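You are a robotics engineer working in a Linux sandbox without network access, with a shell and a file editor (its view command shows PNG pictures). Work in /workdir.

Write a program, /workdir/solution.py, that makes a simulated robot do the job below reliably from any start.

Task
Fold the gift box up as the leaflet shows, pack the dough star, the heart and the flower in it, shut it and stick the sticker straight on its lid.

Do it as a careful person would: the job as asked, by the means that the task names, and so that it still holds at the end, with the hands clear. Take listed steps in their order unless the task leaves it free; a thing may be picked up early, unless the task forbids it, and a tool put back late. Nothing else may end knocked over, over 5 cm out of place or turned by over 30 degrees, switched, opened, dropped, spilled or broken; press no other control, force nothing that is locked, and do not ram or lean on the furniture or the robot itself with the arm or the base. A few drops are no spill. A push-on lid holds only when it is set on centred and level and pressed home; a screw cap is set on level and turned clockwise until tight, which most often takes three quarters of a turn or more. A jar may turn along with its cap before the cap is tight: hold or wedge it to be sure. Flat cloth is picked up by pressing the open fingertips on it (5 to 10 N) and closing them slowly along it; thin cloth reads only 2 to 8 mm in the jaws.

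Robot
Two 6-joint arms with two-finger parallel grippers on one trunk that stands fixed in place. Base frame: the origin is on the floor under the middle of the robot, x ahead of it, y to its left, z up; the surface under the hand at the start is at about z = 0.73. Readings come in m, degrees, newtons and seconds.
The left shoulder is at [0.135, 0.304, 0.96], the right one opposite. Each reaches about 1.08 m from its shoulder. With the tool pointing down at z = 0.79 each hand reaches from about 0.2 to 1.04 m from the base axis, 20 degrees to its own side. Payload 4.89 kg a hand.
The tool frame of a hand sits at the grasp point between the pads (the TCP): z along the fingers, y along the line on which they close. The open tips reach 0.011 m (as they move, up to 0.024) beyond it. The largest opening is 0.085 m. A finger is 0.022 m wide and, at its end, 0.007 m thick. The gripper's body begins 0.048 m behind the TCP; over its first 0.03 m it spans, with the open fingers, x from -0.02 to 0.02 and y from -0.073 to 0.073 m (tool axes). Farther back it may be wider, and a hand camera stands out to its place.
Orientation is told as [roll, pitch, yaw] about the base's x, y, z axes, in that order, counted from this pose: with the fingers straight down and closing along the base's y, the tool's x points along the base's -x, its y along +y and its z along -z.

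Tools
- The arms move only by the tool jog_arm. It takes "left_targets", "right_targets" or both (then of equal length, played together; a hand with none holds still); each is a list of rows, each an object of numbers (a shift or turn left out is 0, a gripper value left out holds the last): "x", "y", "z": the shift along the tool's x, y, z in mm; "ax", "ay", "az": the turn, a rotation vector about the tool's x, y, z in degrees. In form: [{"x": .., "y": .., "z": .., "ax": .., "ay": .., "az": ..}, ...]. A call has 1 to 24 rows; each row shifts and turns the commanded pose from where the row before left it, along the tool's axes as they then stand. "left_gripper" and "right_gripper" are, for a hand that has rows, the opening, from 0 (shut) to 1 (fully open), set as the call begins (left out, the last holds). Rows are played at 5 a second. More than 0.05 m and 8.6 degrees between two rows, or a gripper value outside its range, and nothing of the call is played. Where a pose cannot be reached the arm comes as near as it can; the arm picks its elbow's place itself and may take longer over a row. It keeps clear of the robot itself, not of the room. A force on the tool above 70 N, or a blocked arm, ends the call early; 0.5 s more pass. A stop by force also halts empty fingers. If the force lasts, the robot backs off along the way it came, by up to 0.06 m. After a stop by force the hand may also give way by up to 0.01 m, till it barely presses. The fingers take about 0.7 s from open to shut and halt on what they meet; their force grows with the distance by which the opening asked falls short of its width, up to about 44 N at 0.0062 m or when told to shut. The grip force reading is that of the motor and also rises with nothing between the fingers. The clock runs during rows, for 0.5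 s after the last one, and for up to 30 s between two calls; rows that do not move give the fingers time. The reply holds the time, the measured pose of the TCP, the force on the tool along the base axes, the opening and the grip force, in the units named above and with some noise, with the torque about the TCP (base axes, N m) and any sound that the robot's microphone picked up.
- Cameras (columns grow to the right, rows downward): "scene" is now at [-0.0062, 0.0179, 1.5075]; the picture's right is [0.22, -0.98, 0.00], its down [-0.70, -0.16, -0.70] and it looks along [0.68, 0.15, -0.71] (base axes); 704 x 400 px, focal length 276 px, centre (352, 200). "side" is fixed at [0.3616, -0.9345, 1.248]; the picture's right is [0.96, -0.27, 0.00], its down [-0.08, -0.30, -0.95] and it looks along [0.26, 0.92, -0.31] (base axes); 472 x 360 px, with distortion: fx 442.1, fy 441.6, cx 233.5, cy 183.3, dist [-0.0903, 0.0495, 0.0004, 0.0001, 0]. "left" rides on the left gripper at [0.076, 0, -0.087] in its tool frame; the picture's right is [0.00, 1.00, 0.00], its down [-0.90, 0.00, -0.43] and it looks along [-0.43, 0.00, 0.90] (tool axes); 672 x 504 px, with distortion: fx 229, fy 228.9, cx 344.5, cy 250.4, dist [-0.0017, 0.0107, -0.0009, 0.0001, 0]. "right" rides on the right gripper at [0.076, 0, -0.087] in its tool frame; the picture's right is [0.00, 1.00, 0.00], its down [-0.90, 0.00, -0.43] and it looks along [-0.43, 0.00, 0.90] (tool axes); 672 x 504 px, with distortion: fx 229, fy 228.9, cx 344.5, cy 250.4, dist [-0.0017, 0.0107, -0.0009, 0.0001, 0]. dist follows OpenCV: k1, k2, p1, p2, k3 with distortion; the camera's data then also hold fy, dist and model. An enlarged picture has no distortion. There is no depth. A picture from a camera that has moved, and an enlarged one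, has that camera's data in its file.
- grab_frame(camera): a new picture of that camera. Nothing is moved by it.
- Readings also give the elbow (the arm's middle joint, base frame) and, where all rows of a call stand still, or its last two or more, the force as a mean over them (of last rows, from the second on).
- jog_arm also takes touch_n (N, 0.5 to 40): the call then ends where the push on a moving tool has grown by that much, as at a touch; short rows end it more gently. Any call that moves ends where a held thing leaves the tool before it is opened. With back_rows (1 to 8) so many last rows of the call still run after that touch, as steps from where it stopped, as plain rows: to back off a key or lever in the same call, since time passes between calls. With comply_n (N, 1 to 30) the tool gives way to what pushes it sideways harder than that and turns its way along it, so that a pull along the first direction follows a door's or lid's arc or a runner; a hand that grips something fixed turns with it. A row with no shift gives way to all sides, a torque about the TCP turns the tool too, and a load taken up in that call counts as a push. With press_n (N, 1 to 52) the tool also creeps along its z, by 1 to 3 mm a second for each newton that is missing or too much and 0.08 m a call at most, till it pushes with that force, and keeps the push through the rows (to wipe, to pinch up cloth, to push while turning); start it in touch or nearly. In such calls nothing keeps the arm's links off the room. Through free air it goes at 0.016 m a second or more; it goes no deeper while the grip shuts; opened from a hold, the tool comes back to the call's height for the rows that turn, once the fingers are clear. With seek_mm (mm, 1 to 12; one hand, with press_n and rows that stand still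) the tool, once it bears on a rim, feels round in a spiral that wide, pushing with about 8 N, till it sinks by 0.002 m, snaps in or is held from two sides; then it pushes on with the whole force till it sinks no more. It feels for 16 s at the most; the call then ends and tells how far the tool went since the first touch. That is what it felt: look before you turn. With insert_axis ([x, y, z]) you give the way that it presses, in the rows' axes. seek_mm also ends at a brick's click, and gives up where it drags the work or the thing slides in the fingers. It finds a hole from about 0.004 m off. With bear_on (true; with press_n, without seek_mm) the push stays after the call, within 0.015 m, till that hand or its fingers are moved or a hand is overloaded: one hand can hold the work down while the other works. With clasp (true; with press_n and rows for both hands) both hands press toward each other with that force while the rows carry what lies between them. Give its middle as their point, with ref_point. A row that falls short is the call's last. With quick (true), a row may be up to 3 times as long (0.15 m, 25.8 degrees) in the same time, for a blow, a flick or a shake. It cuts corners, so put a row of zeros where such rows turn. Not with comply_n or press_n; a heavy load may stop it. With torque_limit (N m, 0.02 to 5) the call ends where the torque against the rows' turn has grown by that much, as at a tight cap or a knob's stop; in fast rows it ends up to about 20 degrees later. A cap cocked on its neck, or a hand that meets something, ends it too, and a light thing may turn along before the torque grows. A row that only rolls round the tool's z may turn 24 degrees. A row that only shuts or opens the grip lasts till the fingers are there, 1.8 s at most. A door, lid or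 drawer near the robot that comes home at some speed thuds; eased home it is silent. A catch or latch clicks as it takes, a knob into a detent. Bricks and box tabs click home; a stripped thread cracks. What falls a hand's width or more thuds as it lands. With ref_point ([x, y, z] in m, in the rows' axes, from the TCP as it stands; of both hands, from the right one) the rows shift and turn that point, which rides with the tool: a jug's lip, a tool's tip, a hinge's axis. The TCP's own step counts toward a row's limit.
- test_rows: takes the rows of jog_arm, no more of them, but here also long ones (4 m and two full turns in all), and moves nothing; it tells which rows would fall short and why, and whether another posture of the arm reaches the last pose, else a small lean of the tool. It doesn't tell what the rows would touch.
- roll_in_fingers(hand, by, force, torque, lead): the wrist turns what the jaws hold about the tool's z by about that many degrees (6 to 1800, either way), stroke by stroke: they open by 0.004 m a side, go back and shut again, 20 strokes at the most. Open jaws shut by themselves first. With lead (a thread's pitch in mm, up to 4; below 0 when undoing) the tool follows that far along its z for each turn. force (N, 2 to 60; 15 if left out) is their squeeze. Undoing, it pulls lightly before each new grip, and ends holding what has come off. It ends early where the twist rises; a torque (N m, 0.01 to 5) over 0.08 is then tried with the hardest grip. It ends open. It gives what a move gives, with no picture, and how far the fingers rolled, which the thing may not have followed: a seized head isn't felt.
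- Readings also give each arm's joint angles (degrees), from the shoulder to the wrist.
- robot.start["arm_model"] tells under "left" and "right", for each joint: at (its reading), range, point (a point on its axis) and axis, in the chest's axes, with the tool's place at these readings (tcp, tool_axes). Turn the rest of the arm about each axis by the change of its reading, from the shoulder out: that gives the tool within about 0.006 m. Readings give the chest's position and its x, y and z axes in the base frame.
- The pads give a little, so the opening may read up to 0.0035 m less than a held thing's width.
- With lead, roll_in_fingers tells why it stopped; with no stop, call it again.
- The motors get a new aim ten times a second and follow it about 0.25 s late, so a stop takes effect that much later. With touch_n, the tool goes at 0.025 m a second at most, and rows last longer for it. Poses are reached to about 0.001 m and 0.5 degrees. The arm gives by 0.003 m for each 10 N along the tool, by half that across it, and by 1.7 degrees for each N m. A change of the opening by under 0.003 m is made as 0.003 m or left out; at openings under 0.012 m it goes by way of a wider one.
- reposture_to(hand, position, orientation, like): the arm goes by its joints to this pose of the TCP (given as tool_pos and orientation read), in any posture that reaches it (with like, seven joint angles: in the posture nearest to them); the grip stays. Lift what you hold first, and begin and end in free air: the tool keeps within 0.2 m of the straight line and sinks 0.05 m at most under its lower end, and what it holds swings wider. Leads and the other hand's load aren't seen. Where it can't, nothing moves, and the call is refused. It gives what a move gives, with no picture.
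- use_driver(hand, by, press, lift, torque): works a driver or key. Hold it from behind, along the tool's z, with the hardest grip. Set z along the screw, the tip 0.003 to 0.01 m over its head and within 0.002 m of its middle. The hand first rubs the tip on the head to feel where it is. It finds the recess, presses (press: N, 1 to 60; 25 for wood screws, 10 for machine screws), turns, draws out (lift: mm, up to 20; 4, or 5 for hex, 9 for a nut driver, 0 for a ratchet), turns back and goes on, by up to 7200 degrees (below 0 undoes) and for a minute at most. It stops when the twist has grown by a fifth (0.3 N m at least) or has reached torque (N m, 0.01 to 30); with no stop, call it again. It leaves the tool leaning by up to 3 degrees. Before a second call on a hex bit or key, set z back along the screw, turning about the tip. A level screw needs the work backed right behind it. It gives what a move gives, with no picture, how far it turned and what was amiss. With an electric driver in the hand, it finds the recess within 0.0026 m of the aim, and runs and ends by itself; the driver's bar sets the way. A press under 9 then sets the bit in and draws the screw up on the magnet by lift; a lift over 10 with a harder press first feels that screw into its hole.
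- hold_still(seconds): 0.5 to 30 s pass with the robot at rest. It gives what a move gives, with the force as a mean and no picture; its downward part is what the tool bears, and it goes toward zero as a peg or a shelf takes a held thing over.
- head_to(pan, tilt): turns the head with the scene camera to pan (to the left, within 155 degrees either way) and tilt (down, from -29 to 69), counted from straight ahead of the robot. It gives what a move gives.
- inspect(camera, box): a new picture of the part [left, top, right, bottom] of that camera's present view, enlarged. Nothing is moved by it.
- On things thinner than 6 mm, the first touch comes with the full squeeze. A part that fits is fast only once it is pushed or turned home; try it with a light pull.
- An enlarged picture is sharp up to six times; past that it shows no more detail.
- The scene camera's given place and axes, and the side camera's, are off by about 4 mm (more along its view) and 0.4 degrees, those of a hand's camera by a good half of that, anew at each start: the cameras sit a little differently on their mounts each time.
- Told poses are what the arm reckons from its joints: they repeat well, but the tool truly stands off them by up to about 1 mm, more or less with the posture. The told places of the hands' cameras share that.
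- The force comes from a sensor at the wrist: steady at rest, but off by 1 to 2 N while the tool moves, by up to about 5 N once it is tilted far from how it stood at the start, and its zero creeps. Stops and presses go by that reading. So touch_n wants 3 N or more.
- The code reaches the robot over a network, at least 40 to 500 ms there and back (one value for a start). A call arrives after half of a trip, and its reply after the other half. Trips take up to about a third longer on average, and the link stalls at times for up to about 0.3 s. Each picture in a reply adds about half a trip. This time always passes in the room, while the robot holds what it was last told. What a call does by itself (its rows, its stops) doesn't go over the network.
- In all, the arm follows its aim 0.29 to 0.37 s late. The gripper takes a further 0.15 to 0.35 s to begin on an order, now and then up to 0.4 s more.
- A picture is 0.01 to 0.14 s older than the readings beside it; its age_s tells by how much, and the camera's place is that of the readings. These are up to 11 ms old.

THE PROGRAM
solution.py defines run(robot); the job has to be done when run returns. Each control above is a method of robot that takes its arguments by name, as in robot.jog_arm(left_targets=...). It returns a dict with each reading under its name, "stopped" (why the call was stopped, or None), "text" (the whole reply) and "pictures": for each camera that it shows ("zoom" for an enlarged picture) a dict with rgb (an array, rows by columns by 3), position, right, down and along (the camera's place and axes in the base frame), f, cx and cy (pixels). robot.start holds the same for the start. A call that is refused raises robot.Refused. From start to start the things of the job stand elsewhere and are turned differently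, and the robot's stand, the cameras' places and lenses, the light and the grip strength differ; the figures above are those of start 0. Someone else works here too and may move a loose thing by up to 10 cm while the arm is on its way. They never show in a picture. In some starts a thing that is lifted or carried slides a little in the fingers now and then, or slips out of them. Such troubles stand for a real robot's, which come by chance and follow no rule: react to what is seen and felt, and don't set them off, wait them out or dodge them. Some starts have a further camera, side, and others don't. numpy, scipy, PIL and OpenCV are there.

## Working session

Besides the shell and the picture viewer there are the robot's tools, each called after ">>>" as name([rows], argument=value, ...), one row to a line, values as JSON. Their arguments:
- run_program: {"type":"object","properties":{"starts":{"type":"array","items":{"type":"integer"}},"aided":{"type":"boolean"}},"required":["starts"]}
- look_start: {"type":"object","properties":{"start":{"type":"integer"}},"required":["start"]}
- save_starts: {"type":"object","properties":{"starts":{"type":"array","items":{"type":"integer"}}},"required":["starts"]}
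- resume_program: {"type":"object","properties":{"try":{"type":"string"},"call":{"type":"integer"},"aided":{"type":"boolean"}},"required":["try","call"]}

Start 0 reads:
t: 0.0
left_tool_pos: [0.5597, 0.5819, 1.0518]
left_orientation: [0.0, 0.0, 0.0]
left_ft_force: [0.0, 0.0, 0.0]
left_ft_torque: [0.0, 0.0, 0.0]
left_opening: 0.0852
left_gripper_force: 0.0
left_joint angles: [-32.7, 3.6, 0.0, 99.7, 103.3, 90.0, -32.8]
left_elbow: [0.0859, 0.4289, 1.3841]
right_tool_pos: [0.5604, 0.0129, 1.0506]
right_orientation: [0.0, 0.0, 0.1]
right_ft_force: [0.0, 0.0, 0.0]
right_ft_torque: [0.0, 0.0, 0.0]
right_opening: 0.0852
right_gripper_force: 0.0
right_joint angles: [29.2, 22.2, 0.0, 76.7, 99.0, 90.0, 29.1]
right_elbow: [0.1971, -0.336, 1.353]
chest position: [0.0001, -0.0001, 0.96]
chest axes: [[1.0, 0.0, 0.0], [0.0, 1.0, 0.0], [0.0, 0.0, 1.0]]
head pan, tilt: [12.6, 45.5]
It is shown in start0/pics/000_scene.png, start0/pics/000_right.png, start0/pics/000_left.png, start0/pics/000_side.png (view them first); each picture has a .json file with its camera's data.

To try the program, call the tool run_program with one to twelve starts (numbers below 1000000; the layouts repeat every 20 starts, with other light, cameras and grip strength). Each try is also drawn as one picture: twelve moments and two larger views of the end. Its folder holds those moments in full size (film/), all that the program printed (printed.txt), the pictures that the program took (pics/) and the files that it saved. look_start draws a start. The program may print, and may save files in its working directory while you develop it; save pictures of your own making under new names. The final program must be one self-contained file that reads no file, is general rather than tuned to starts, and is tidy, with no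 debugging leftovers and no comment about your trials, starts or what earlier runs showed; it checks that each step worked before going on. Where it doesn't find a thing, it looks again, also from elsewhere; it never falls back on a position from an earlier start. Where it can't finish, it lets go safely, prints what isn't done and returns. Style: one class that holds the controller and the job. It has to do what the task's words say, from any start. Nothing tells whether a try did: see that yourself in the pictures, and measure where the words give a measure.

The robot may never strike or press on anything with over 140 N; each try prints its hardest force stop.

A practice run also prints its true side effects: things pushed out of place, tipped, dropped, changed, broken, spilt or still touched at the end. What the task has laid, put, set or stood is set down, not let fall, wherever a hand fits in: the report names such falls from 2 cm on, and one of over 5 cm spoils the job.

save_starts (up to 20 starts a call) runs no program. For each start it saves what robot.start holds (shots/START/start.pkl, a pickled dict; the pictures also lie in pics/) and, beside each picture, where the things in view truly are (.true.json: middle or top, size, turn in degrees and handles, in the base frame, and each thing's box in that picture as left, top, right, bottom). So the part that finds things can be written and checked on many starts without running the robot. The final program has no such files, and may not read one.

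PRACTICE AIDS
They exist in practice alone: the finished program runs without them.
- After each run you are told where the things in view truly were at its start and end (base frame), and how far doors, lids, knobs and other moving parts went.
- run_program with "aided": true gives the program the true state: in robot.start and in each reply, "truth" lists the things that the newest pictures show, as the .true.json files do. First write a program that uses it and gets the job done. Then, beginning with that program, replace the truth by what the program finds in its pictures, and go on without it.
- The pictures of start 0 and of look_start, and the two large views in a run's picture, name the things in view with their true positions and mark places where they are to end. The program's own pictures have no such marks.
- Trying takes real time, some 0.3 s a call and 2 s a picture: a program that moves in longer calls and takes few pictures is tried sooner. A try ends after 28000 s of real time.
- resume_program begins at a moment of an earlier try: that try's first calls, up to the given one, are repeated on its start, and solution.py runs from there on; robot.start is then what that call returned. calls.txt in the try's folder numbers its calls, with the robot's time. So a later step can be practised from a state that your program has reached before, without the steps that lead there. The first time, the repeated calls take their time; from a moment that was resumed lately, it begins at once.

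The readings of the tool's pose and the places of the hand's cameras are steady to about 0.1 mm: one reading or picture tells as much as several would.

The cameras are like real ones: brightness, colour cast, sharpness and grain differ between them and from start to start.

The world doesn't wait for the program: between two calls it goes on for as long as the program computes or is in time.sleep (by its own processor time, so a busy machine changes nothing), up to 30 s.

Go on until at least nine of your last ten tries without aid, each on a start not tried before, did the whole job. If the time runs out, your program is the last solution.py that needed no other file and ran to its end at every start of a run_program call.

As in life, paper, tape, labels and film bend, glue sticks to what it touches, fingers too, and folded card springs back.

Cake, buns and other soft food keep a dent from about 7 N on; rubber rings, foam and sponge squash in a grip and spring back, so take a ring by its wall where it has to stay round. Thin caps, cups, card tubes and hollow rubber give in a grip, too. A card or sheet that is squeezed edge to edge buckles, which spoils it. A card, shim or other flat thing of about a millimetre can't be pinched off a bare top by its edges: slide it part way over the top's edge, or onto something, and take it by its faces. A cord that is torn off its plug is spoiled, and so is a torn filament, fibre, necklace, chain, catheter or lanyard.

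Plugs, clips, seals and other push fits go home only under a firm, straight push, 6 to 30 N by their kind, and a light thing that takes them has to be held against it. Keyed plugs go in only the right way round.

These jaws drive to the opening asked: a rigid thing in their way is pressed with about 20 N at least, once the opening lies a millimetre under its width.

```bash
cd /workdir; ls -laR . | head -50; cat start0/pics/*.json; nproc; free -g; python3 -V
```

```text
.:
total 16
drwxr-xr-x  4 agent agent 4096 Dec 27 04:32 .
drwxr-xr-x 22 root  root  4096 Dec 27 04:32 ..
drwxr-xr-x  2 agent agent 4096 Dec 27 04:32 pics
drwxr-xr-x  3 agent agent 4096 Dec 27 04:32 start0

./pics:
total 8
drwxr-xr-x 2 agent agent 4096 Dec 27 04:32 .
drwxr-xr-x 4 agent agent 4096 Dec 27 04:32 ..

./start0:
total 12
drwxr-xr-x 3 agent agent 4096 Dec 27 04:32 .
drwxr-xr-x 4 agent agent 4096 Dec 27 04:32 ..
drwxr-xr-x 2 agent agent 4096 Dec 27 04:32 pics

./start0/pics:
total 1464
drwxr-xr-x 2 agent agent   4096 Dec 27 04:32 .
drwxr-xr-x 3 agent agent   4096 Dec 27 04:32 ..
-rw-r--r-- 1 agent agent    275 Jan  1  1970 000_left.json
-rw-r--r-- 1 agent agent 387019 Jan  1  1970 000_left.png
-rw-r--r-- 1 agent agent    274 Jan  1  1970 000_right.json
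-rw-r--r-- 1 agent agent 377974 Jan  1  1970 000_right.png
-rw-r--r-- 1 agent agent    199 Jan  1  1970 000_scene.json
-rw-r--r-- 1 agent agent 435435 Jan  1  1970 000_scene.png
-rw-r--r-- 1 agent agent    276 Jan  1  1970 000_side.json
-rw-r--r-- 1 agent agent 262340 Jan  1  1970 000_side.png
{"position": [0.4841, 0.5825, 1.1386], "right": [0.0019, 1.0, 0.0001], "down": [0.9029, -0.0018, 0.4299], "along": [0.4299, -0.0007, -0.9029], "f": 229.0, "cx": 344.5, "cy": 250.4, "fy": 228.9, "dist": [-0.0017, 0.0107, -0.0009, 0.0001, 0], "model": "radial", "age_s": 0.084}{"position": [0.4842, 0.012, 1.1379], "right": [-0.0006, 1.0, 0.0016], "down": [0.9024, -0.0001, 0.4308], "along": [0.4308, 0.0016, -0.9024], "f": 229.0, "cx": 344.5, "cy": 250.4, "fy": 228.9, "dist": [-0.0017, 0.0107, -0.0009, 0.0001, 0], "model": "radial", "age_s": 0.076}{"position": [-0.0062, 0.0179, 1.5075], "right": [0.2186, -0.9758, 0.0], "down": [-0.6956, -0.1558, -0.7013], "along": [0.6844, 0.1533, -0.7128], "f": 275.8, "cx": 352.0, "cy": 200.0, "age_s": 0.085}{"position": [0.3616, -0.9345, 1.248], "right": [0.9624, -0.2715, 0.0], "down": [-0.0834, -0.2958, -0.9516], "along": [0.2583, 0.9159, -0.3073], "f": 442.1, "cx": 233.5, "cy": 183.3, "fy": 441.6, "dist": [-0.0903, 0.0495, 0.0004, 0.0001, 0], "model": "radial", "age_s": 0.094}2
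               total        used        free      shared  buff/cache   available
Mem:               3           0           3           0           0           3
Swap:              0           0           0
Python 3.13.15
```

View /workdir/start0/pics/000_scene.png

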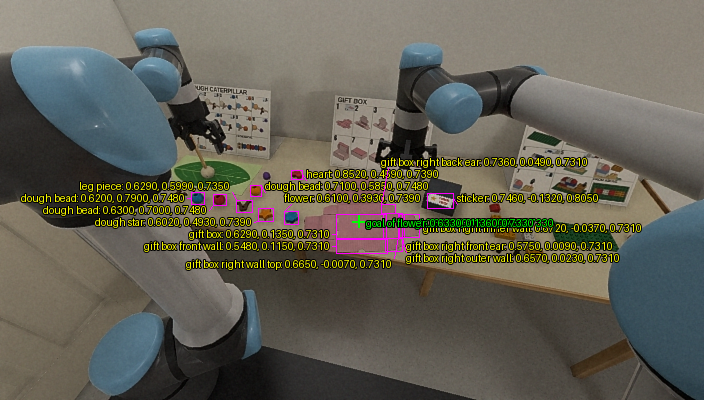

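View /workdir/start0/pics/000_right.png

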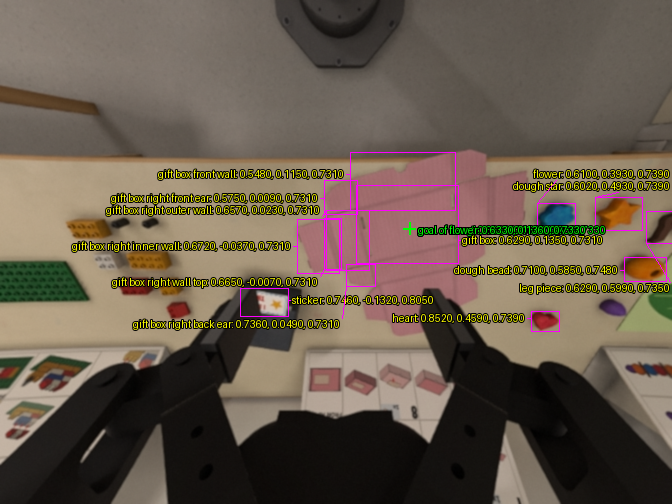

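View /workdir/start0/pics/000_left.png

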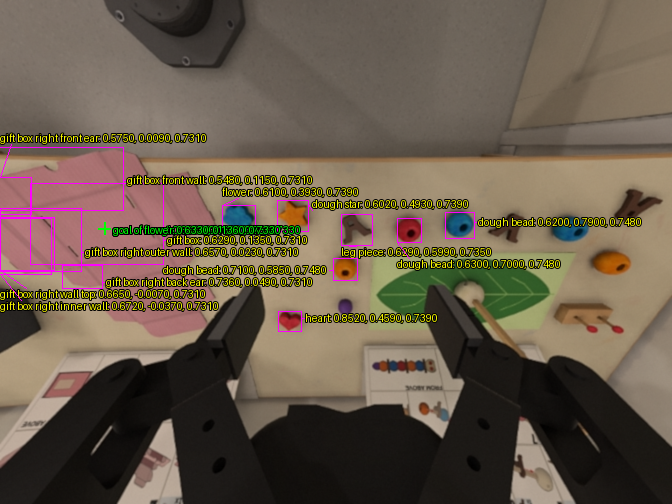

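View /workdir/start0/pics/000_side.png

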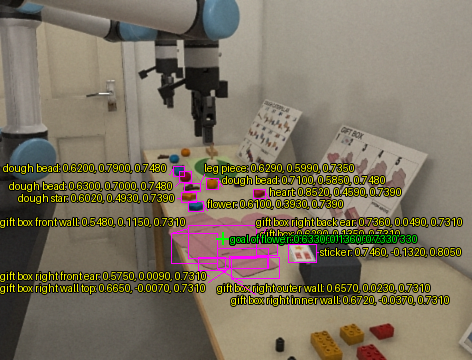

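>>> save_starts(starts=[0,1,2,3,4,5,6,7,8,9,10,11,12,13,14,15,16,17,18,19])

```text
shots/0: start.pkl, pics/000_scene.true.json, pics/000_right.true.json, pics/000_left.true.json, pics/000_side.true.json
shots/1: start.pkl, pics/000_scene.true.json, pics/000_right.true.json, pics/000_left.true.json, pics/000_side.true.json
shots/2: start.pkl, pics/000_scene.true.json, pics/000_right.true.json, pics/000_left.true.json, pics/000_side.true.json
shots/3: start.pkl, pics/000_scene.true.json, pics/000_right.true.json, pics/000_left.true.json, pics/000_side.true.json
shots/4: start.pkl, pics/000_scene.true.json, pics/000_right.true.json, pics/000_left.true.json, pics/000_side.true.json
shots/5: start.pkl, pics/000_scene.true.json, pics/000_right.true.json, pics/000_left.true.json, pics/000_side.true.json
shots/6: start.pkl, pics/000_scene.true.json, pics/000_right.true.json, pics/000_left.true.json, pics/000_side.true.json
shots/7: start.pkl, pics/000_scene.true.json, pics/000_right.true.json, pics/000_left.true.json, pics/000_side.true.json
shots/8: start.pkl, pics/000_scene.true.json, pics/000_right.true.json, pics/000_left.true.json, pics/000_side.true.json
shots/9: start.pkl, pics/000_scene.true.json, pics/000_right.true.json, pics/000_left.true.json, pics/000_side.true.json
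shots/10: start.pkl, pics/000_scene.true.json, pics/000_right.true.json, pics/000_left.true.json, pics/000_side.true.json
shots/11: start.pkl, pics/000_scene.true.json, pics/000_right.true.json, pics/000_left.true.json, pics/000_side.true.json
shots/12: start.pkl, pics/000_scene.true.json, pics/000_right.true.json, pics/000_left.true.json, pics/000_side.true.json
shots/13: start.pkl, pics/000_scene.true.json, pics/000_right.true.json, pics/000_left.true.json, pics/000_side.true.json
shots/14: start.pkl, pics/000_scene.true.json, pics/000_right.true.json, pics/000_left.true.json, pics/000_side.true.json
shots/15: start.pkl, pics/000_scene.true.json, pics/000_right.true.json, pics/000_left.true.json, pics/000_side.true.json
shots/16: start.pkl, pics/000_scene.true.json, pics/000_right.true.json, pics/000_left.true.json, pics/000_side.true.json
shots/17: start.pkl, pics/000_scene.true.json, pics/000_right.true.json, pics/000_left.true.json, pics/000_side.true.json
shots/18: start.pkl, pics/000_scene.true.json, pics/000_right.true.json, pics/000_left.true.json, pics/000_side.true.json
shots/19: start.pkl, pics/000_scene.true.json, pics/000_right.true.json, pics/000_left.true.json, pics/000_side.true.json
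```

```bash
cd /workdir; ls shots/0 shots/0/pics; for c in scene right left side; do python3 -c "
import json
d=json.load(open('shots/0/pics/000_$c.true.json'))
print('$c')
if isinstance(d,list):
  for e in d: print(e)
else:
  for k,v in d.items():
    if isinstance(v,list):
      print(k)
      for e in v: print('  ',e)
    else: print(k,v)
"; done; python3 -c "
import pickle
d=pickle.load(open('shots/0/start.pkl','rb'))
for k,v in d.items():
  if k!='pictures': print(k,':',v)
for k,v in d['pictures'].items(): print(k,{a:(b if a!='rgb' else b.shape) for a,b in v.items()})
"
```

```text
shots/0:
pics
start.pkl

shots/0/pics:
000_left.json
000_left.png
000_left.true.json
000_right.json
000_right.png
000_right.true.json
000_scene.json
000_scene.png
000_scene.true.json
000_side.json
000_side.png
000_side.true.json
scene
time_s 0.0
things
   {'name': 'gift box', 'centre': [0.629, 0.135, 0.731], 'size': [0.176, 0.113, 0.003], 'yaw': -76.0, 'tilt': 0, 'foot_top_z': [0.73, 0.733], 'box': [336, 214, 386, 239]}
   {'name': 'dough star', 'centre': [0.602, 0.493, 0.739], 'size': [0.054, 0.051, 0.018], 'yaw': 108.0, 'tilt': 0, 'foot_top_z': [0.73, 0.748], 'box': [258, 208, 273, 221]}
   {'name': 'gift box inside', 'top': [0.633, 0.136, 0.733], 'size': [0.132, 0.086], 'yaw': -76.0}
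   {'name': 'heart', 'centre': [0.852, 0.459, 0.739], 'size': [0.05, 0.041, 0.018], 'yaw': 79.0, 'tilt': 0, 'foot_top_z': [0.73, 0.748], 'box': [291, 170, 302, 179]}
   {'name': 'flower', 'centre': [0.61, 0.393, 0.739], 'size': [0.052, 0.047, 0.018], 'yaw': -91.0, 'tilt': 0, 'foot_top_z': [0.73, 0.748], 'box': [284, 211, 298, 224]}
   {'name': 'sticker', 'centre': [0.746, -0.132, 0.805], 'size': [0.084, 0.046, 0.0], 'yaw': -103.0, 'tilt': 0, 'foot_top_z': [0.805, 0.806], 'box': [427, 193, 453, 208]}
   {'name': 'gift box right front ear', 'centre': [0.575, 0.009, 0.731], 'handles': [[0.584, -0.01, 0.731]], 'moves': 'turns', 'axis': [-0.97, -0.24, 0.0], 'pivot': [0.567, 0.032, 0.731], 'now': -0.0, 'shut_open': [90.0, 0.0], 'box': [385, 238, 402, 251]}
   {'name': 'leg piece', 'centre': [0.629, 0.599, 0.735], 'size': [0.048, 0.058, 0.01], 'yaw': 25.0, 'tilt': 0, 'foot_top_z': [0.73, 0.74], 'box': [236, 200, 252, 212]}
   {'name': 'dough bead', 'centre': [0.63, 0.7, 0.748], 'size': [0.044, 0.044, 0.036], 'yaw': 90.0, 'tilt': 0, 'foot_top_z': [0.73, 0.766], 'box': [213, 194, 226, 205]}
   {'name': 'gift box right outer wall', 'centre': [0.657, 0.023, 0.731], 'moves': 'turns', 'axis': [-0.97, -0.24, 0.0], 'pivot': [0.65, 0.049, 0.731], 'now': -0.0, 'shut_open': [90.0, 0.0], 'box': [383, 213, 402, 238]}
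   {'name': 'gift box front wall', 'centre': [0.548, 0.115, 0.731], 'moves': 'turns', 'axis': [-0.24, 0.97, 0.0], 'pivot': [0.574, 0.121, 0.731], 'now': 0.0, 'shut_open': [90.0, 0.0], 'box': [336, 238, 387, 253]}
   {'name': 'gift box right wall top', 'centre': [0.665, -0.007, 0.731], 'moves': 'turns', 'axis': [-0.97, -0.24, 0.0], 'pivot': [0.664, -0.004, 0.731], 'now': 0.0, 'shut_open': [90.0, 0.0], 'box': [398, 214, 404, 237]}
   {'name': 'dough bead', 'centre': [0.71, 0.585, 0.748], 'size': [0.044, 0.044, 0.036], 'yaw': 90.0, 'tilt': 0, 'foot_top_z': [0.73, 0.766], 'box': [250, 185, 261, 196]}
   {'name': 'gift box right inner wall', 'centre': [0.672, -0.037, 0.731], 'handles': [[0.677, -0.055, 0.731]], 'moves': 'turns', 'axis': [-0.97, -0.24, 0.0], 'pivot': [0.665, -0.01, 0.731], 'now': 0.0, 'shut_open': [90.0, 0.0], 'box': [399, 214, 419, 237]}
   {'name': 'gift box right back ear', 'centre': [0.736, 0.049, 0.731], 'handles': [[0.737, 0.029, 0.731]], 'moves': 'turns', 'axis': [-0.97, -0.24, 0.0], 'pivot': [0.732, 0.073, 0.731], 'now': 0.0, 'shut_open': [90.0, 0.0], 'box': [381, 204, 395, 213]}
   {'name': 'dough bead', 'centre': [0.62, 0.79, 0.748], 'size': [0.044, 0.044, 0.036], 'yaw': 90.0, 'tilt': 0, 'foot_top_z': [0.73, 0.766], 'box': [191, 192, 204, 204]}
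right
time_s 0.0
things
   {'name': 'gift box', 'centre': [0.629, 0.135, 0.731], 'size': [0.176, 0.113, 0.003], 'yaw': -76.0, 'tilt': 0, 'foot_top_z': [0.73, 0.733], 'box': [356, 185, 458, 263]}
   {'name': 'dough star', 'centre': [0.602, 0.493, 0.739], 'size': [0.054, 0.051, 0.018], 'yaw': 108.0, 'tilt': 0, 'foot_top_z': [0.73, 0.748], 'box': [595, 197, 642, 230]}
   {'name': 'gift box inside', 'top': [0.633, 0.136, 0.733], 'size': [0.132, 0.086], 'yaw': -76.0}
   {'name': 'heart', 'centre': [0.852, 0.459, 0.739], 'size': [0.05, 0.041, 0.018], 'yaw': 79.0, 'tilt': 0, 'foot_top_z': [0.73, 0.748], 'box': [531, 311, 559, 331]}
   {'name': 'flower', 'centre': [0.61, 0.393, 0.739], 'size': [0.052, 0.047, 0.018], 'yaw': -91.0, 'tilt': 0, 'foot_top_z': [0.73, 0.748], 'box': [537, 203, 575, 232]}
   {'name': 'sticker', 'centre': [0.746, -0.132, 0.805], 'size': [0.084, 0.046, 0.0], 'yaw': -103.0, 'tilt': 0, 'foot_top_z': [0.805, 0.806], 'box': [240, 288, 288, 316]}
   {'name': 'gift box right front ear', 'centre': [0.575, 0.009, 0.731], 'handles': [[0.584, -0.01, 0.731]], 'moves': 'turns', 'axis': [-0.97, -0.24, 0.0], 'pivot': [0.567, 0.032, 0.731], 'now': -0.0, 'shut_open': [90.0, 0.0], 'box': [324, 180, 357, 214]}
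   {'name': 'leg piece', 'centre': [0.629, 0.599, 0.735], 'size': [0.048, 0.058, 0.01], 'yaw': 25.0, 'tilt': 0, 'foot_top_z': [0.73, 0.74], 'box': [646, 211, 695, 243]}
   {'name': 'dough bead', 'centre': [0.63, 0.7, 0.748], 'size': [0.044, 0.044, 0.036], 'yaw': 90.0, 'tilt': 0, 'foot_top_z': [0.73, 0.766]}
   {'name': 'gift box right outer wall', 'centre': [0.657, 0.023, 0.731], 'moves': 'turns', 'axis': [-0.97, -0.24, 0.0], 'pivot': [0.65, 0.049, 0.731], 'now': -0.0, 'shut_open': [90.0, 0.0], 'box': [326, 210, 369, 270]}
   {'name': 'gift box front wall', 'centre': [0.548, 0.115, 0.731], 'moves': 'turns', 'axis': [-0.24, 0.97, 0.0], 'pivot': [0.574, 0.121, 0.731], 'now': 0.0, 'shut_open': [90.0, 0.0], 'box': [350, 152, 455, 210]}
   {'name': 'gift box right wall top', 'centre': [0.665, -0.007, 0.731], 'moves': 'turns', 'axis': [-0.97, -0.24, 0.0], 'pivot': [0.664, -0.004, 0.731], 'now': 0.0, 'shut_open': [90.0, 0.0], 'box': [324, 218, 341, 269]}
   {'name': 'dough bead', 'centre': [0.71, 0.585, 0.748], 'size': [0.044, 0.044, 0.036], 'yaw': 90.0, 'tilt': 0, 'foot_top_z': [0.73, 0.766], 'box': [624, 257, 666, 281]}
   {'name': 'gift box right inner wall', 'centre': [0.672, -0.037, 0.731], 'handles': [[0.677, -0.055, 0.731]], 'moves': 'turns', 'axis': [-0.97, -0.24, 0.0], 'pivot': [0.665, -0.01, 0.731], 'now': 0.0, 'shut_open': [90.0, 0.0], 'box': [297, 219, 339, 273]}
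   {'name': 'gift box right back ear', 'centre': [0.736, 0.049, 0.731], 'handles': [[0.737, 0.029, 0.731]], 'moves': 'turns', 'axis': [-0.97, -0.24, 0.0], 'pivot': [0.732, 0.073, 0.731], 'now': 0.0, 'shut_open': [90.0, 0.0], 'box': [346, 264, 375, 286]}
   {'name': 'dough bead', 'centre': [0.62, 0.79, 0.748], 'size': [0.044, 0.044, 0.036], 'yaw': 90.0, 'tilt': 0, 'foot_top_z': [0.73, 0.766]}
left
time_s 0.0
things
   {'name': 'gift box', 'centre': [0.629, 0.135, 0.731], 'size': [0.176, 0.113, 0.003], 'yaw': -76.0, 'tilt': 0, 'foot_top_z': [0.73, 0.733], 'box': [30, 183, 163, 264]}
   {'name': 'dough star', 'centre': [0.602, 0.493, 0.739], 'size': [0.054, 0.051, 0.018], 'yaw': 108.0, 'tilt': 0, 'foot_top_z': [0.73, 0.748], 'box': [277, 200, 308, 231]}
   {'name': 'gift box inside', 'top': [0.633, 0.136, 0.733], 'size': [0.132, 0.086], 'yaw': -76.0}
   {'name': 'heart', 'centre': [0.852, 0.459, 0.739], 'size': [0.05, 0.041, 0.018], 'yaw': 79.0, 'tilt': 0, 'foot_top_z': [0.73, 0.748], 'box': [278, 311, 301, 331]}
   {'name': 'flower', 'centre': [0.61, 0.393, 0.739], 'size': [0.052, 0.047, 0.018], 'yaw': -91.0, 'tilt': 0, 'foot_top_z': [0.73, 0.748], 'box': [222, 205, 255, 232]}
   {'name': 'sticker', 'centre': [0.746, -0.132, 0.805], 'size': [0.084, 0.046, 0.0], 'yaw': -103.0, 'tilt': 0, 'foot_top_z': [0.805, 0.806]}
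   {'name': 'gift box right front ear', 'centre': [0.575, 0.009, 0.731], 'handles': [[0.584, -0.01, 0.731]], 'moves': 'turns', 'axis': [-0.97, -0.24, 0.0], 'pivot': [0.567, 0.032, 0.731], 'now': -0.0, 'shut_open': [90.0, 0.0], 'box': [-9, 177, 31, 214]}
   {'name': 'leg piece', 'centre': [0.629, 0.599, 0.735], 'size': [0.048, 0.058, 0.01], 'yaw': 25.0, 'tilt': 0, 'foot_top_z': [0.73, 0.74], 'box': [341, 214, 372, 245]}
   {'name': 'dough bead', 'centre': [0.63, 0.7, 0.748], 'size': [0.044, 0.044, 0.036], 'yaw': 90.0, 'tilt': 0, 'foot_top_z': [0.73, 0.766], 'box': [397, 218, 421, 242]}
   {'name': 'gift box right outer wall', 'centre': [0.657, 0.023, 0.731], 'moves': 'turns', 'axis': [-0.97, -0.24, 0.0], 'pivot': [0.65, 0.049, 0.731], 'now': -0.0, 'shut_open': [90.0, 0.0], 'box': [0, 208, 81, 271]}
   {'name': 'gift box front wall', 'centre': [0.548, 0.115, 0.731], 'moves': 'turns', 'axis': [-0.24, 0.97, 0.0], 'pivot': [0.574, 0.121, 0.731], 'now': 0.0, 'shut_open': [90.0, 0.0], 'box': [-1, 147, 123, 210]}
   {'name': 'gift box right wall top', 'centre': [0.665, -0.007, 0.731], 'moves': 'turns', 'axis': [-0.97, -0.24, 0.0], 'pivot': [0.664, -0.004, 0.731], 'now': 0.0, 'shut_open': [90.0, 0.0], 'box': [-1, 217, 54, 270]}
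   {'name': 'dough bead', 'centre': [0.71, 0.585, 0.748], 'size': [0.044, 0.044, 0.036], 'yaw': 90.0, 'tilt': 0, 'foot_top_z': [0.73, 0.766], 'box': [333, 258, 357, 280]}
   {'name': 'gift box right inner wall', 'centre': [0.672, -0.037, 0.731], 'handles': [[0.677, -0.055, 0.731]], 'moves': 'turns', 'axis': [-0.97, -0.24, 0.0], 'pivot': [0.665, -0.01, 0.731], 'now': 0.0, 'shut_open': [90.0, 0.0], 'box': [-8, 218, 51, 274]}
   {'name': 'gift box right back ear', 'centre': [0.736, 0.049, 0.731], 'handles': [[0.737, 0.029, 0.731]], 'moves': 'turns', 'axis': [-0.97, -0.24, 0.0], 'pivot': [0.732, 0.073, 0.731], 'now': 0.0, 'shut_open': [90.0, 0.0], 'box': [62, 265, 102, 288]}
   {'name': 'dough bead', 'centre': [0.62, 0.79, 0.748], 'size': [0.044, 0.044, 0.036], 'yaw': 90.0, 'tilt': 0, 'foot_top_z': [0.73, 0.766], 'box': [445, 212, 474, 238]}
side
time_s 0.0
things
   {'name': 'gift box', 'centre': [0.629, 0.135, 0.731], 'size': [0.176, 0.113, 0.003], 'yaw': -76.0, 'tilt': 0, 'foot_top_z': [0.73, 0.733], 'box': [188, 225, 256, 258]}
   {'name': 'dough star', 'centre': [0.602, 0.493, 0.739], 'size': [0.054, 0.051, 0.018], 'yaw': 108.0, 'tilt': 0, 'foot_top_z': [0.73, 0.748], 'box': [181, 192, 196, 202]}
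   {'name': 'gift box inside', 'top': [0.633, 0.136, 0.733], 'size': [0.132, 0.086], 'yaw': -76.0}
   {'name': 'heart', 'centre': [0.852, 0.459, 0.739], 'size': [0.05, 0.041, 0.018], 'yaw': 79.0, 'tilt': 0, 'foot_top_z': [0.73, 0.748], 'box': [253, 189, 265, 198]}
   {'name': 'flower', 'centre': [0.61, 0.393, 0.739], 'size': [0.052, 0.047, 0.018], 'yaw': -91.0, 'tilt': 0, 'foot_top_z': [0.73, 0.748], 'box': [188, 201, 203, 211]}
   {'name': 'sticker', 'centre': [0.746, -0.132, 0.805], 'size': [0.084, 0.046, 0.0], 'yaw': -103.0, 'tilt': 0, 'foot_top_z': [0.805, 0.806], 'box': [288, 244, 316, 262]}
   {'name': 'gift box right front ear', 'centre': [0.575, 0.009, 0.731], 'handles': [[0.584, -0.01, 0.731]], 'moves': 'turns', 'axis': [-0.97, -0.24, 0.0], 'pivot': [0.567, 0.032, 0.731], 'now': -0.0, 'shut_open': [90.0, 0.0], 'box': [198, 257, 225, 270]}
   {'name': 'leg piece', 'centre': [0.629, 0.599, 0.735], 'size': [0.048, 0.058, 0.01], 'yaw': 25.0, 'tilt': 0, 'foot_top_z': [0.73, 0.74], 'box': [184, 183, 200, 191]}
   {'name': 'dough bead', 'centre': [0.63, 0.7, 0.748], 'size': [0.044, 0.044, 0.036], 'yaw': 90.0, 'tilt': 0, 'foot_top_z': [0.73, 0.766], 'box': [179, 171, 191, 182]}
   {'name': 'gift box right outer wall', 'centre': [0.657, 0.023, 0.731], 'moves': 'turns', 'axis': [-0.97, -0.24, 0.0], 'pivot': [0.65, 0.049, 0.731], 'now': -0.0, 'shut_open': [90.0, 0.0], 'box': [217, 248, 268, 268]}
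   {'name': 'gift box front wall', 'centre': [0.548, 0.115, 0.731], 'moves': 'turns', 'axis': [-0.24, 0.97, 0.0], 'pivot': [0.574, 0.121, 0.731], 'now': 0.0, 'shut_open': [90.0, 0.0], 'box': [171, 233, 217, 263]}
   {'name': 'gift box right wall top', 'centre': [0.665, -0.007, 0.731], 'moves': 'turns', 'axis': [-0.97, -0.24, 0.0], 'pivot': [0.664, -0.004, 0.731], 'now': 0.0, 'shut_open': [90.0, 0.0], 'box': [229, 256, 267, 268]}
   {'name': 'dough bead', 'centre': [0.71, 0.585, 0.748], 'size': [0.044, 0.044, 0.036], 'yaw': 90.0, 'tilt': 0, 'foot_top_z': [0.73, 0.766], 'box': [206, 178, 218, 189]}
   {'name': 'gift box right inner wall', 'centre': [0.672, -0.037, 0.731], 'handles': [[0.677, -0.055, 0.731]], 'moves': 'turns', 'axis': [-0.97, -0.24, 0.0], 'pivot': [0.665, -0.01, 0.731], 'now': 0.0, 'shut_open': [90.0, 0.0], 'box': [231, 257, 279, 278]}
   {'name': 'gift box right back ear', 'centre': [0.736, 0.049, 0.731], 'handles': [[0.737, 0.029, 0.731]], 'moves': 'turns', 'axis': [-0.97, -0.24, 0.0], 'pivot': [0.732, 0.073, 0.731], 'now': 0.0, 'shut_open': [90.0, 0.0], 'box': [256, 242, 277, 255]}
   {'name': 'dough bead', 'centre': [0.62, 0.79, 0.748], 'size': [0.044, 0.044, 0.036], 'yaw': 90.0, 'tilt': 0, 'foot_top_z': [0.73, 0.766], 'box': [173, 166, 184, 176]}
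stopped : None
text : t: 0.0
left_tool_pos: [0.5597, 0.5819, 1.0518]
left_orientation: [0.0, 0.0, 0.0]
left_ft_force: [0.0, 0.0, 0.0]
left_ft_torque: [0.0, 0.0, 0.0]
left_opening: 0.0852
left_gripper_force: 0.0
left_joint angles: [-32.7, 3.6, 0.0, 99.7, 103.3, 90.0, -32.8]
left_elbow: [0.0859, 0.4289, 1.3841]
right_tool_pos: [0.5604, 0.0129, 1.0506]
right_orientation: [0.0, 0.0, 0.1]
right_ft_force: [0.0, 0.0, 0.0]
right_ft_torque: [0.0, 0.0, 0.0]
right_opening: 0.0852
right_gripper_force: 0.0
right_joint angles: [29.2, 22.2, 0.0, 76.7, 99.0, 90.0, 29.1]
right_elbow: [0.1971, -0.336, 1.353]
chest position: [0.0001, -0.0001, 0.96]
chest axes: [[1.0, 0.0, 0.0], [0.0, 1.0, 0.0], [0.0, 0.0, 1.0]]
head pan, tilt: [12.6, 45.5]
t : 0.0
left_tool_pos : [0.5597, 0.5819, 1.0518]
left_orientation : [0.0, 0.0, 0.0]
left_ft_force : [0.0, 0.0, 0.0]
left_ft_torque : [0.0, 0.0, 0.0]
left_opening : 0.0852
left_gripper_force : 0.0
left_joint angles : [-32.7, 3.6, 0.0, 99.7, 103.3, 90.0, -32.8]
left_elbow : [0.0859, 0.4289, 1.3841]
right_tool_pos : [0.5604, 0.0129, 1.0506]
right_orientation : [0.0, 0.0, 0.1]
right_ft_force : [0.0, 0.0, 0.0]
right_ft_torque : [0.0, 0.0, 0.0]
right_opening : 0.0852
right_gripper_force : 0.0
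right_joint angles : [29.2, 22.2, 0.0, 76.7, 99.0, 90.0, 29.1]
right_elbow : [0.1971, -0.336, 1.353]
chest position : [0.0001, -0.0001, 0.96]
chest axes : [[1.0, 0.0, 0.0], [0.0, 1.0, 0.0], [0.0, 0.0, 1.0]]
head pan, tilt : [12.6, 45.5]
arm_model : {'left': {'at': [-32.74, 3.6, 0.0, 99.72, 103.3, 89.99, -32.79], 'range': [[-170.0, 170.0], [-95.0, 112.0], [0.0, 0.0], [2.0, 164.0], [-66.0, 273.0], [-170.0, 170.0], [-175.0, 175.0]], 'point': [[0.06, 0.42, 0.0], [0.1346, 0.3039, 0.0], [0.1346, 0.3039, 0.0], [0.0862, 0.4285, 0.4242], [0.4071, 0.6348, 0.3338], [0.4758, 0.528, 0.3338], [0.5599, 0.582, 0.2338]], 'axis': [[0.0, 0.0, -1.0], [-0.5408, 0.8411, 0.0], [0.0, 0.0, 0.0], [-0.5408, 0.8411, 0.0], [0.5408, -0.8411, 0.0], [0.8411, 0.5408, -0.0003], [0.0001, 0.0004, 1.0]], 'slides': [False, False, False, False, False, False, False], 'tcp': [0.5598, 0.582, 0.0918], 'tool_axes': [[-1.0, 0.0008, 0.0001], [0.0008, 1.0, -0.0004], [-0.0001, -0.0004, -1.0]]}, 'right': {'at': [29.18, 22.2, 0.0, 76.73, 98.99, 89.98, 29.07], 'range': [[-170.0, 170.0], [-95.0, 112.0], [0.0, 0.0], [2.0, 164.0], [-66.0, 273.0], [-170.0, 170.0], [-175.0, 175.0]], 'point': [[0.06, -0.42, 0.0], [-0.0073, -0.2995, 0.0], [-0.0073, -0.2995, 0.0], [0.1968, -0.3356, 0.3935], [0.5349, -0.1468, 0.3326], [0.473, -0.0359, 0.3326], [0.5604, 0.0129, 0.2328]], 'axis': [[0.0, 0.0, 1.0], [-0.4875, 0.8731, 0.0], [0.0, 0.0, 0.0], [-0.4875, 0.8731, 0.0], [0.4875, -0.8731, 0.0], [-0.8731, -0.4875, -0.0011], [0.0008, 0.0009, -1.0]], 'slides': [False, False, False, False, False, False, False], 'tcp': [0.5605, 0.013, 0.0907], 'tool_axes': [[-1.0, -0.0019, -0.0008], [-0.0019, 1.0, 0.0009], [0.0008, 0.0009, -1.0]]}}
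scene {'position': array([-0.0062,  0.0179,  1.5075]), 'right': array([ 0.2186, -0.9758,  0.    ]), 'down': array([-0.6956, -0.1558, -0.7013]), 'along': array([ 0.6844,  0.1533, -0.7128]), 'f': 275.8, 'cx': 352.0, 'cy': 200.0, 'age_s': 0.085, 'rgb': (400, 704, 3)}
right {'position': array([0.4842, 0.012 , 1.1379]), 'right': array([-6.0e-04,  1.0e+00,  1.6e-03]), 'down': array([ 9.024e-01, -1.000e-04,  4.308e-01]), 'along': array([ 0.4308,  0.0016, -0.9024]), 'f': 229.0, 'cx': 344.5, 'cy': 250.4, 'fy': 228.9, 'dist': array([-0.0017,  0.0107, -0.0009,  0.0001,  0.    ]), 'model': 'radial', 'age_s': 0.076, 'rgb': (504, 672, 3)}
left {'position': array([0.4841, 0.5825, 1.1386]), 'right': array([1.9e-03, 1.0e+00, 1.0e-04]), 'down': array([ 0.9029, -0.0018,  0.4299]), 'along': array([ 4.299e-01, -7.000e-04, -9.029e-01]), 'f': 229.0, 'cx': 344.5, 'cy': 250.4, 'fy': 228.9, 'dist': array([-0.0017,  0.0107, -0.0009,  0.0001,  0.    ]), 'model': 'radial', 'age_s': 0.084, 'rgb': (504, 672, 3)}
side {'position': array([ 0.3616, -0.9345,  1.248 ]), 'right': array([ 0.9624, -0.2715,  0.    ]), 'down': array([-0.0834, -0.2958, -0.9516]), 'along': array([ 0.2583,  0.9159, -0.3073]), 'f': 442.1, 'cx': 233.5, 'cy': 183.3, 'fy': 441.6, 'dist': array([-0.0903,  0.0495,  0.0004,  0.0001,  0.    ]), 'model': 'radial', 'age_s': 0.094, 'rgb': (360, 472, 3)}
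```

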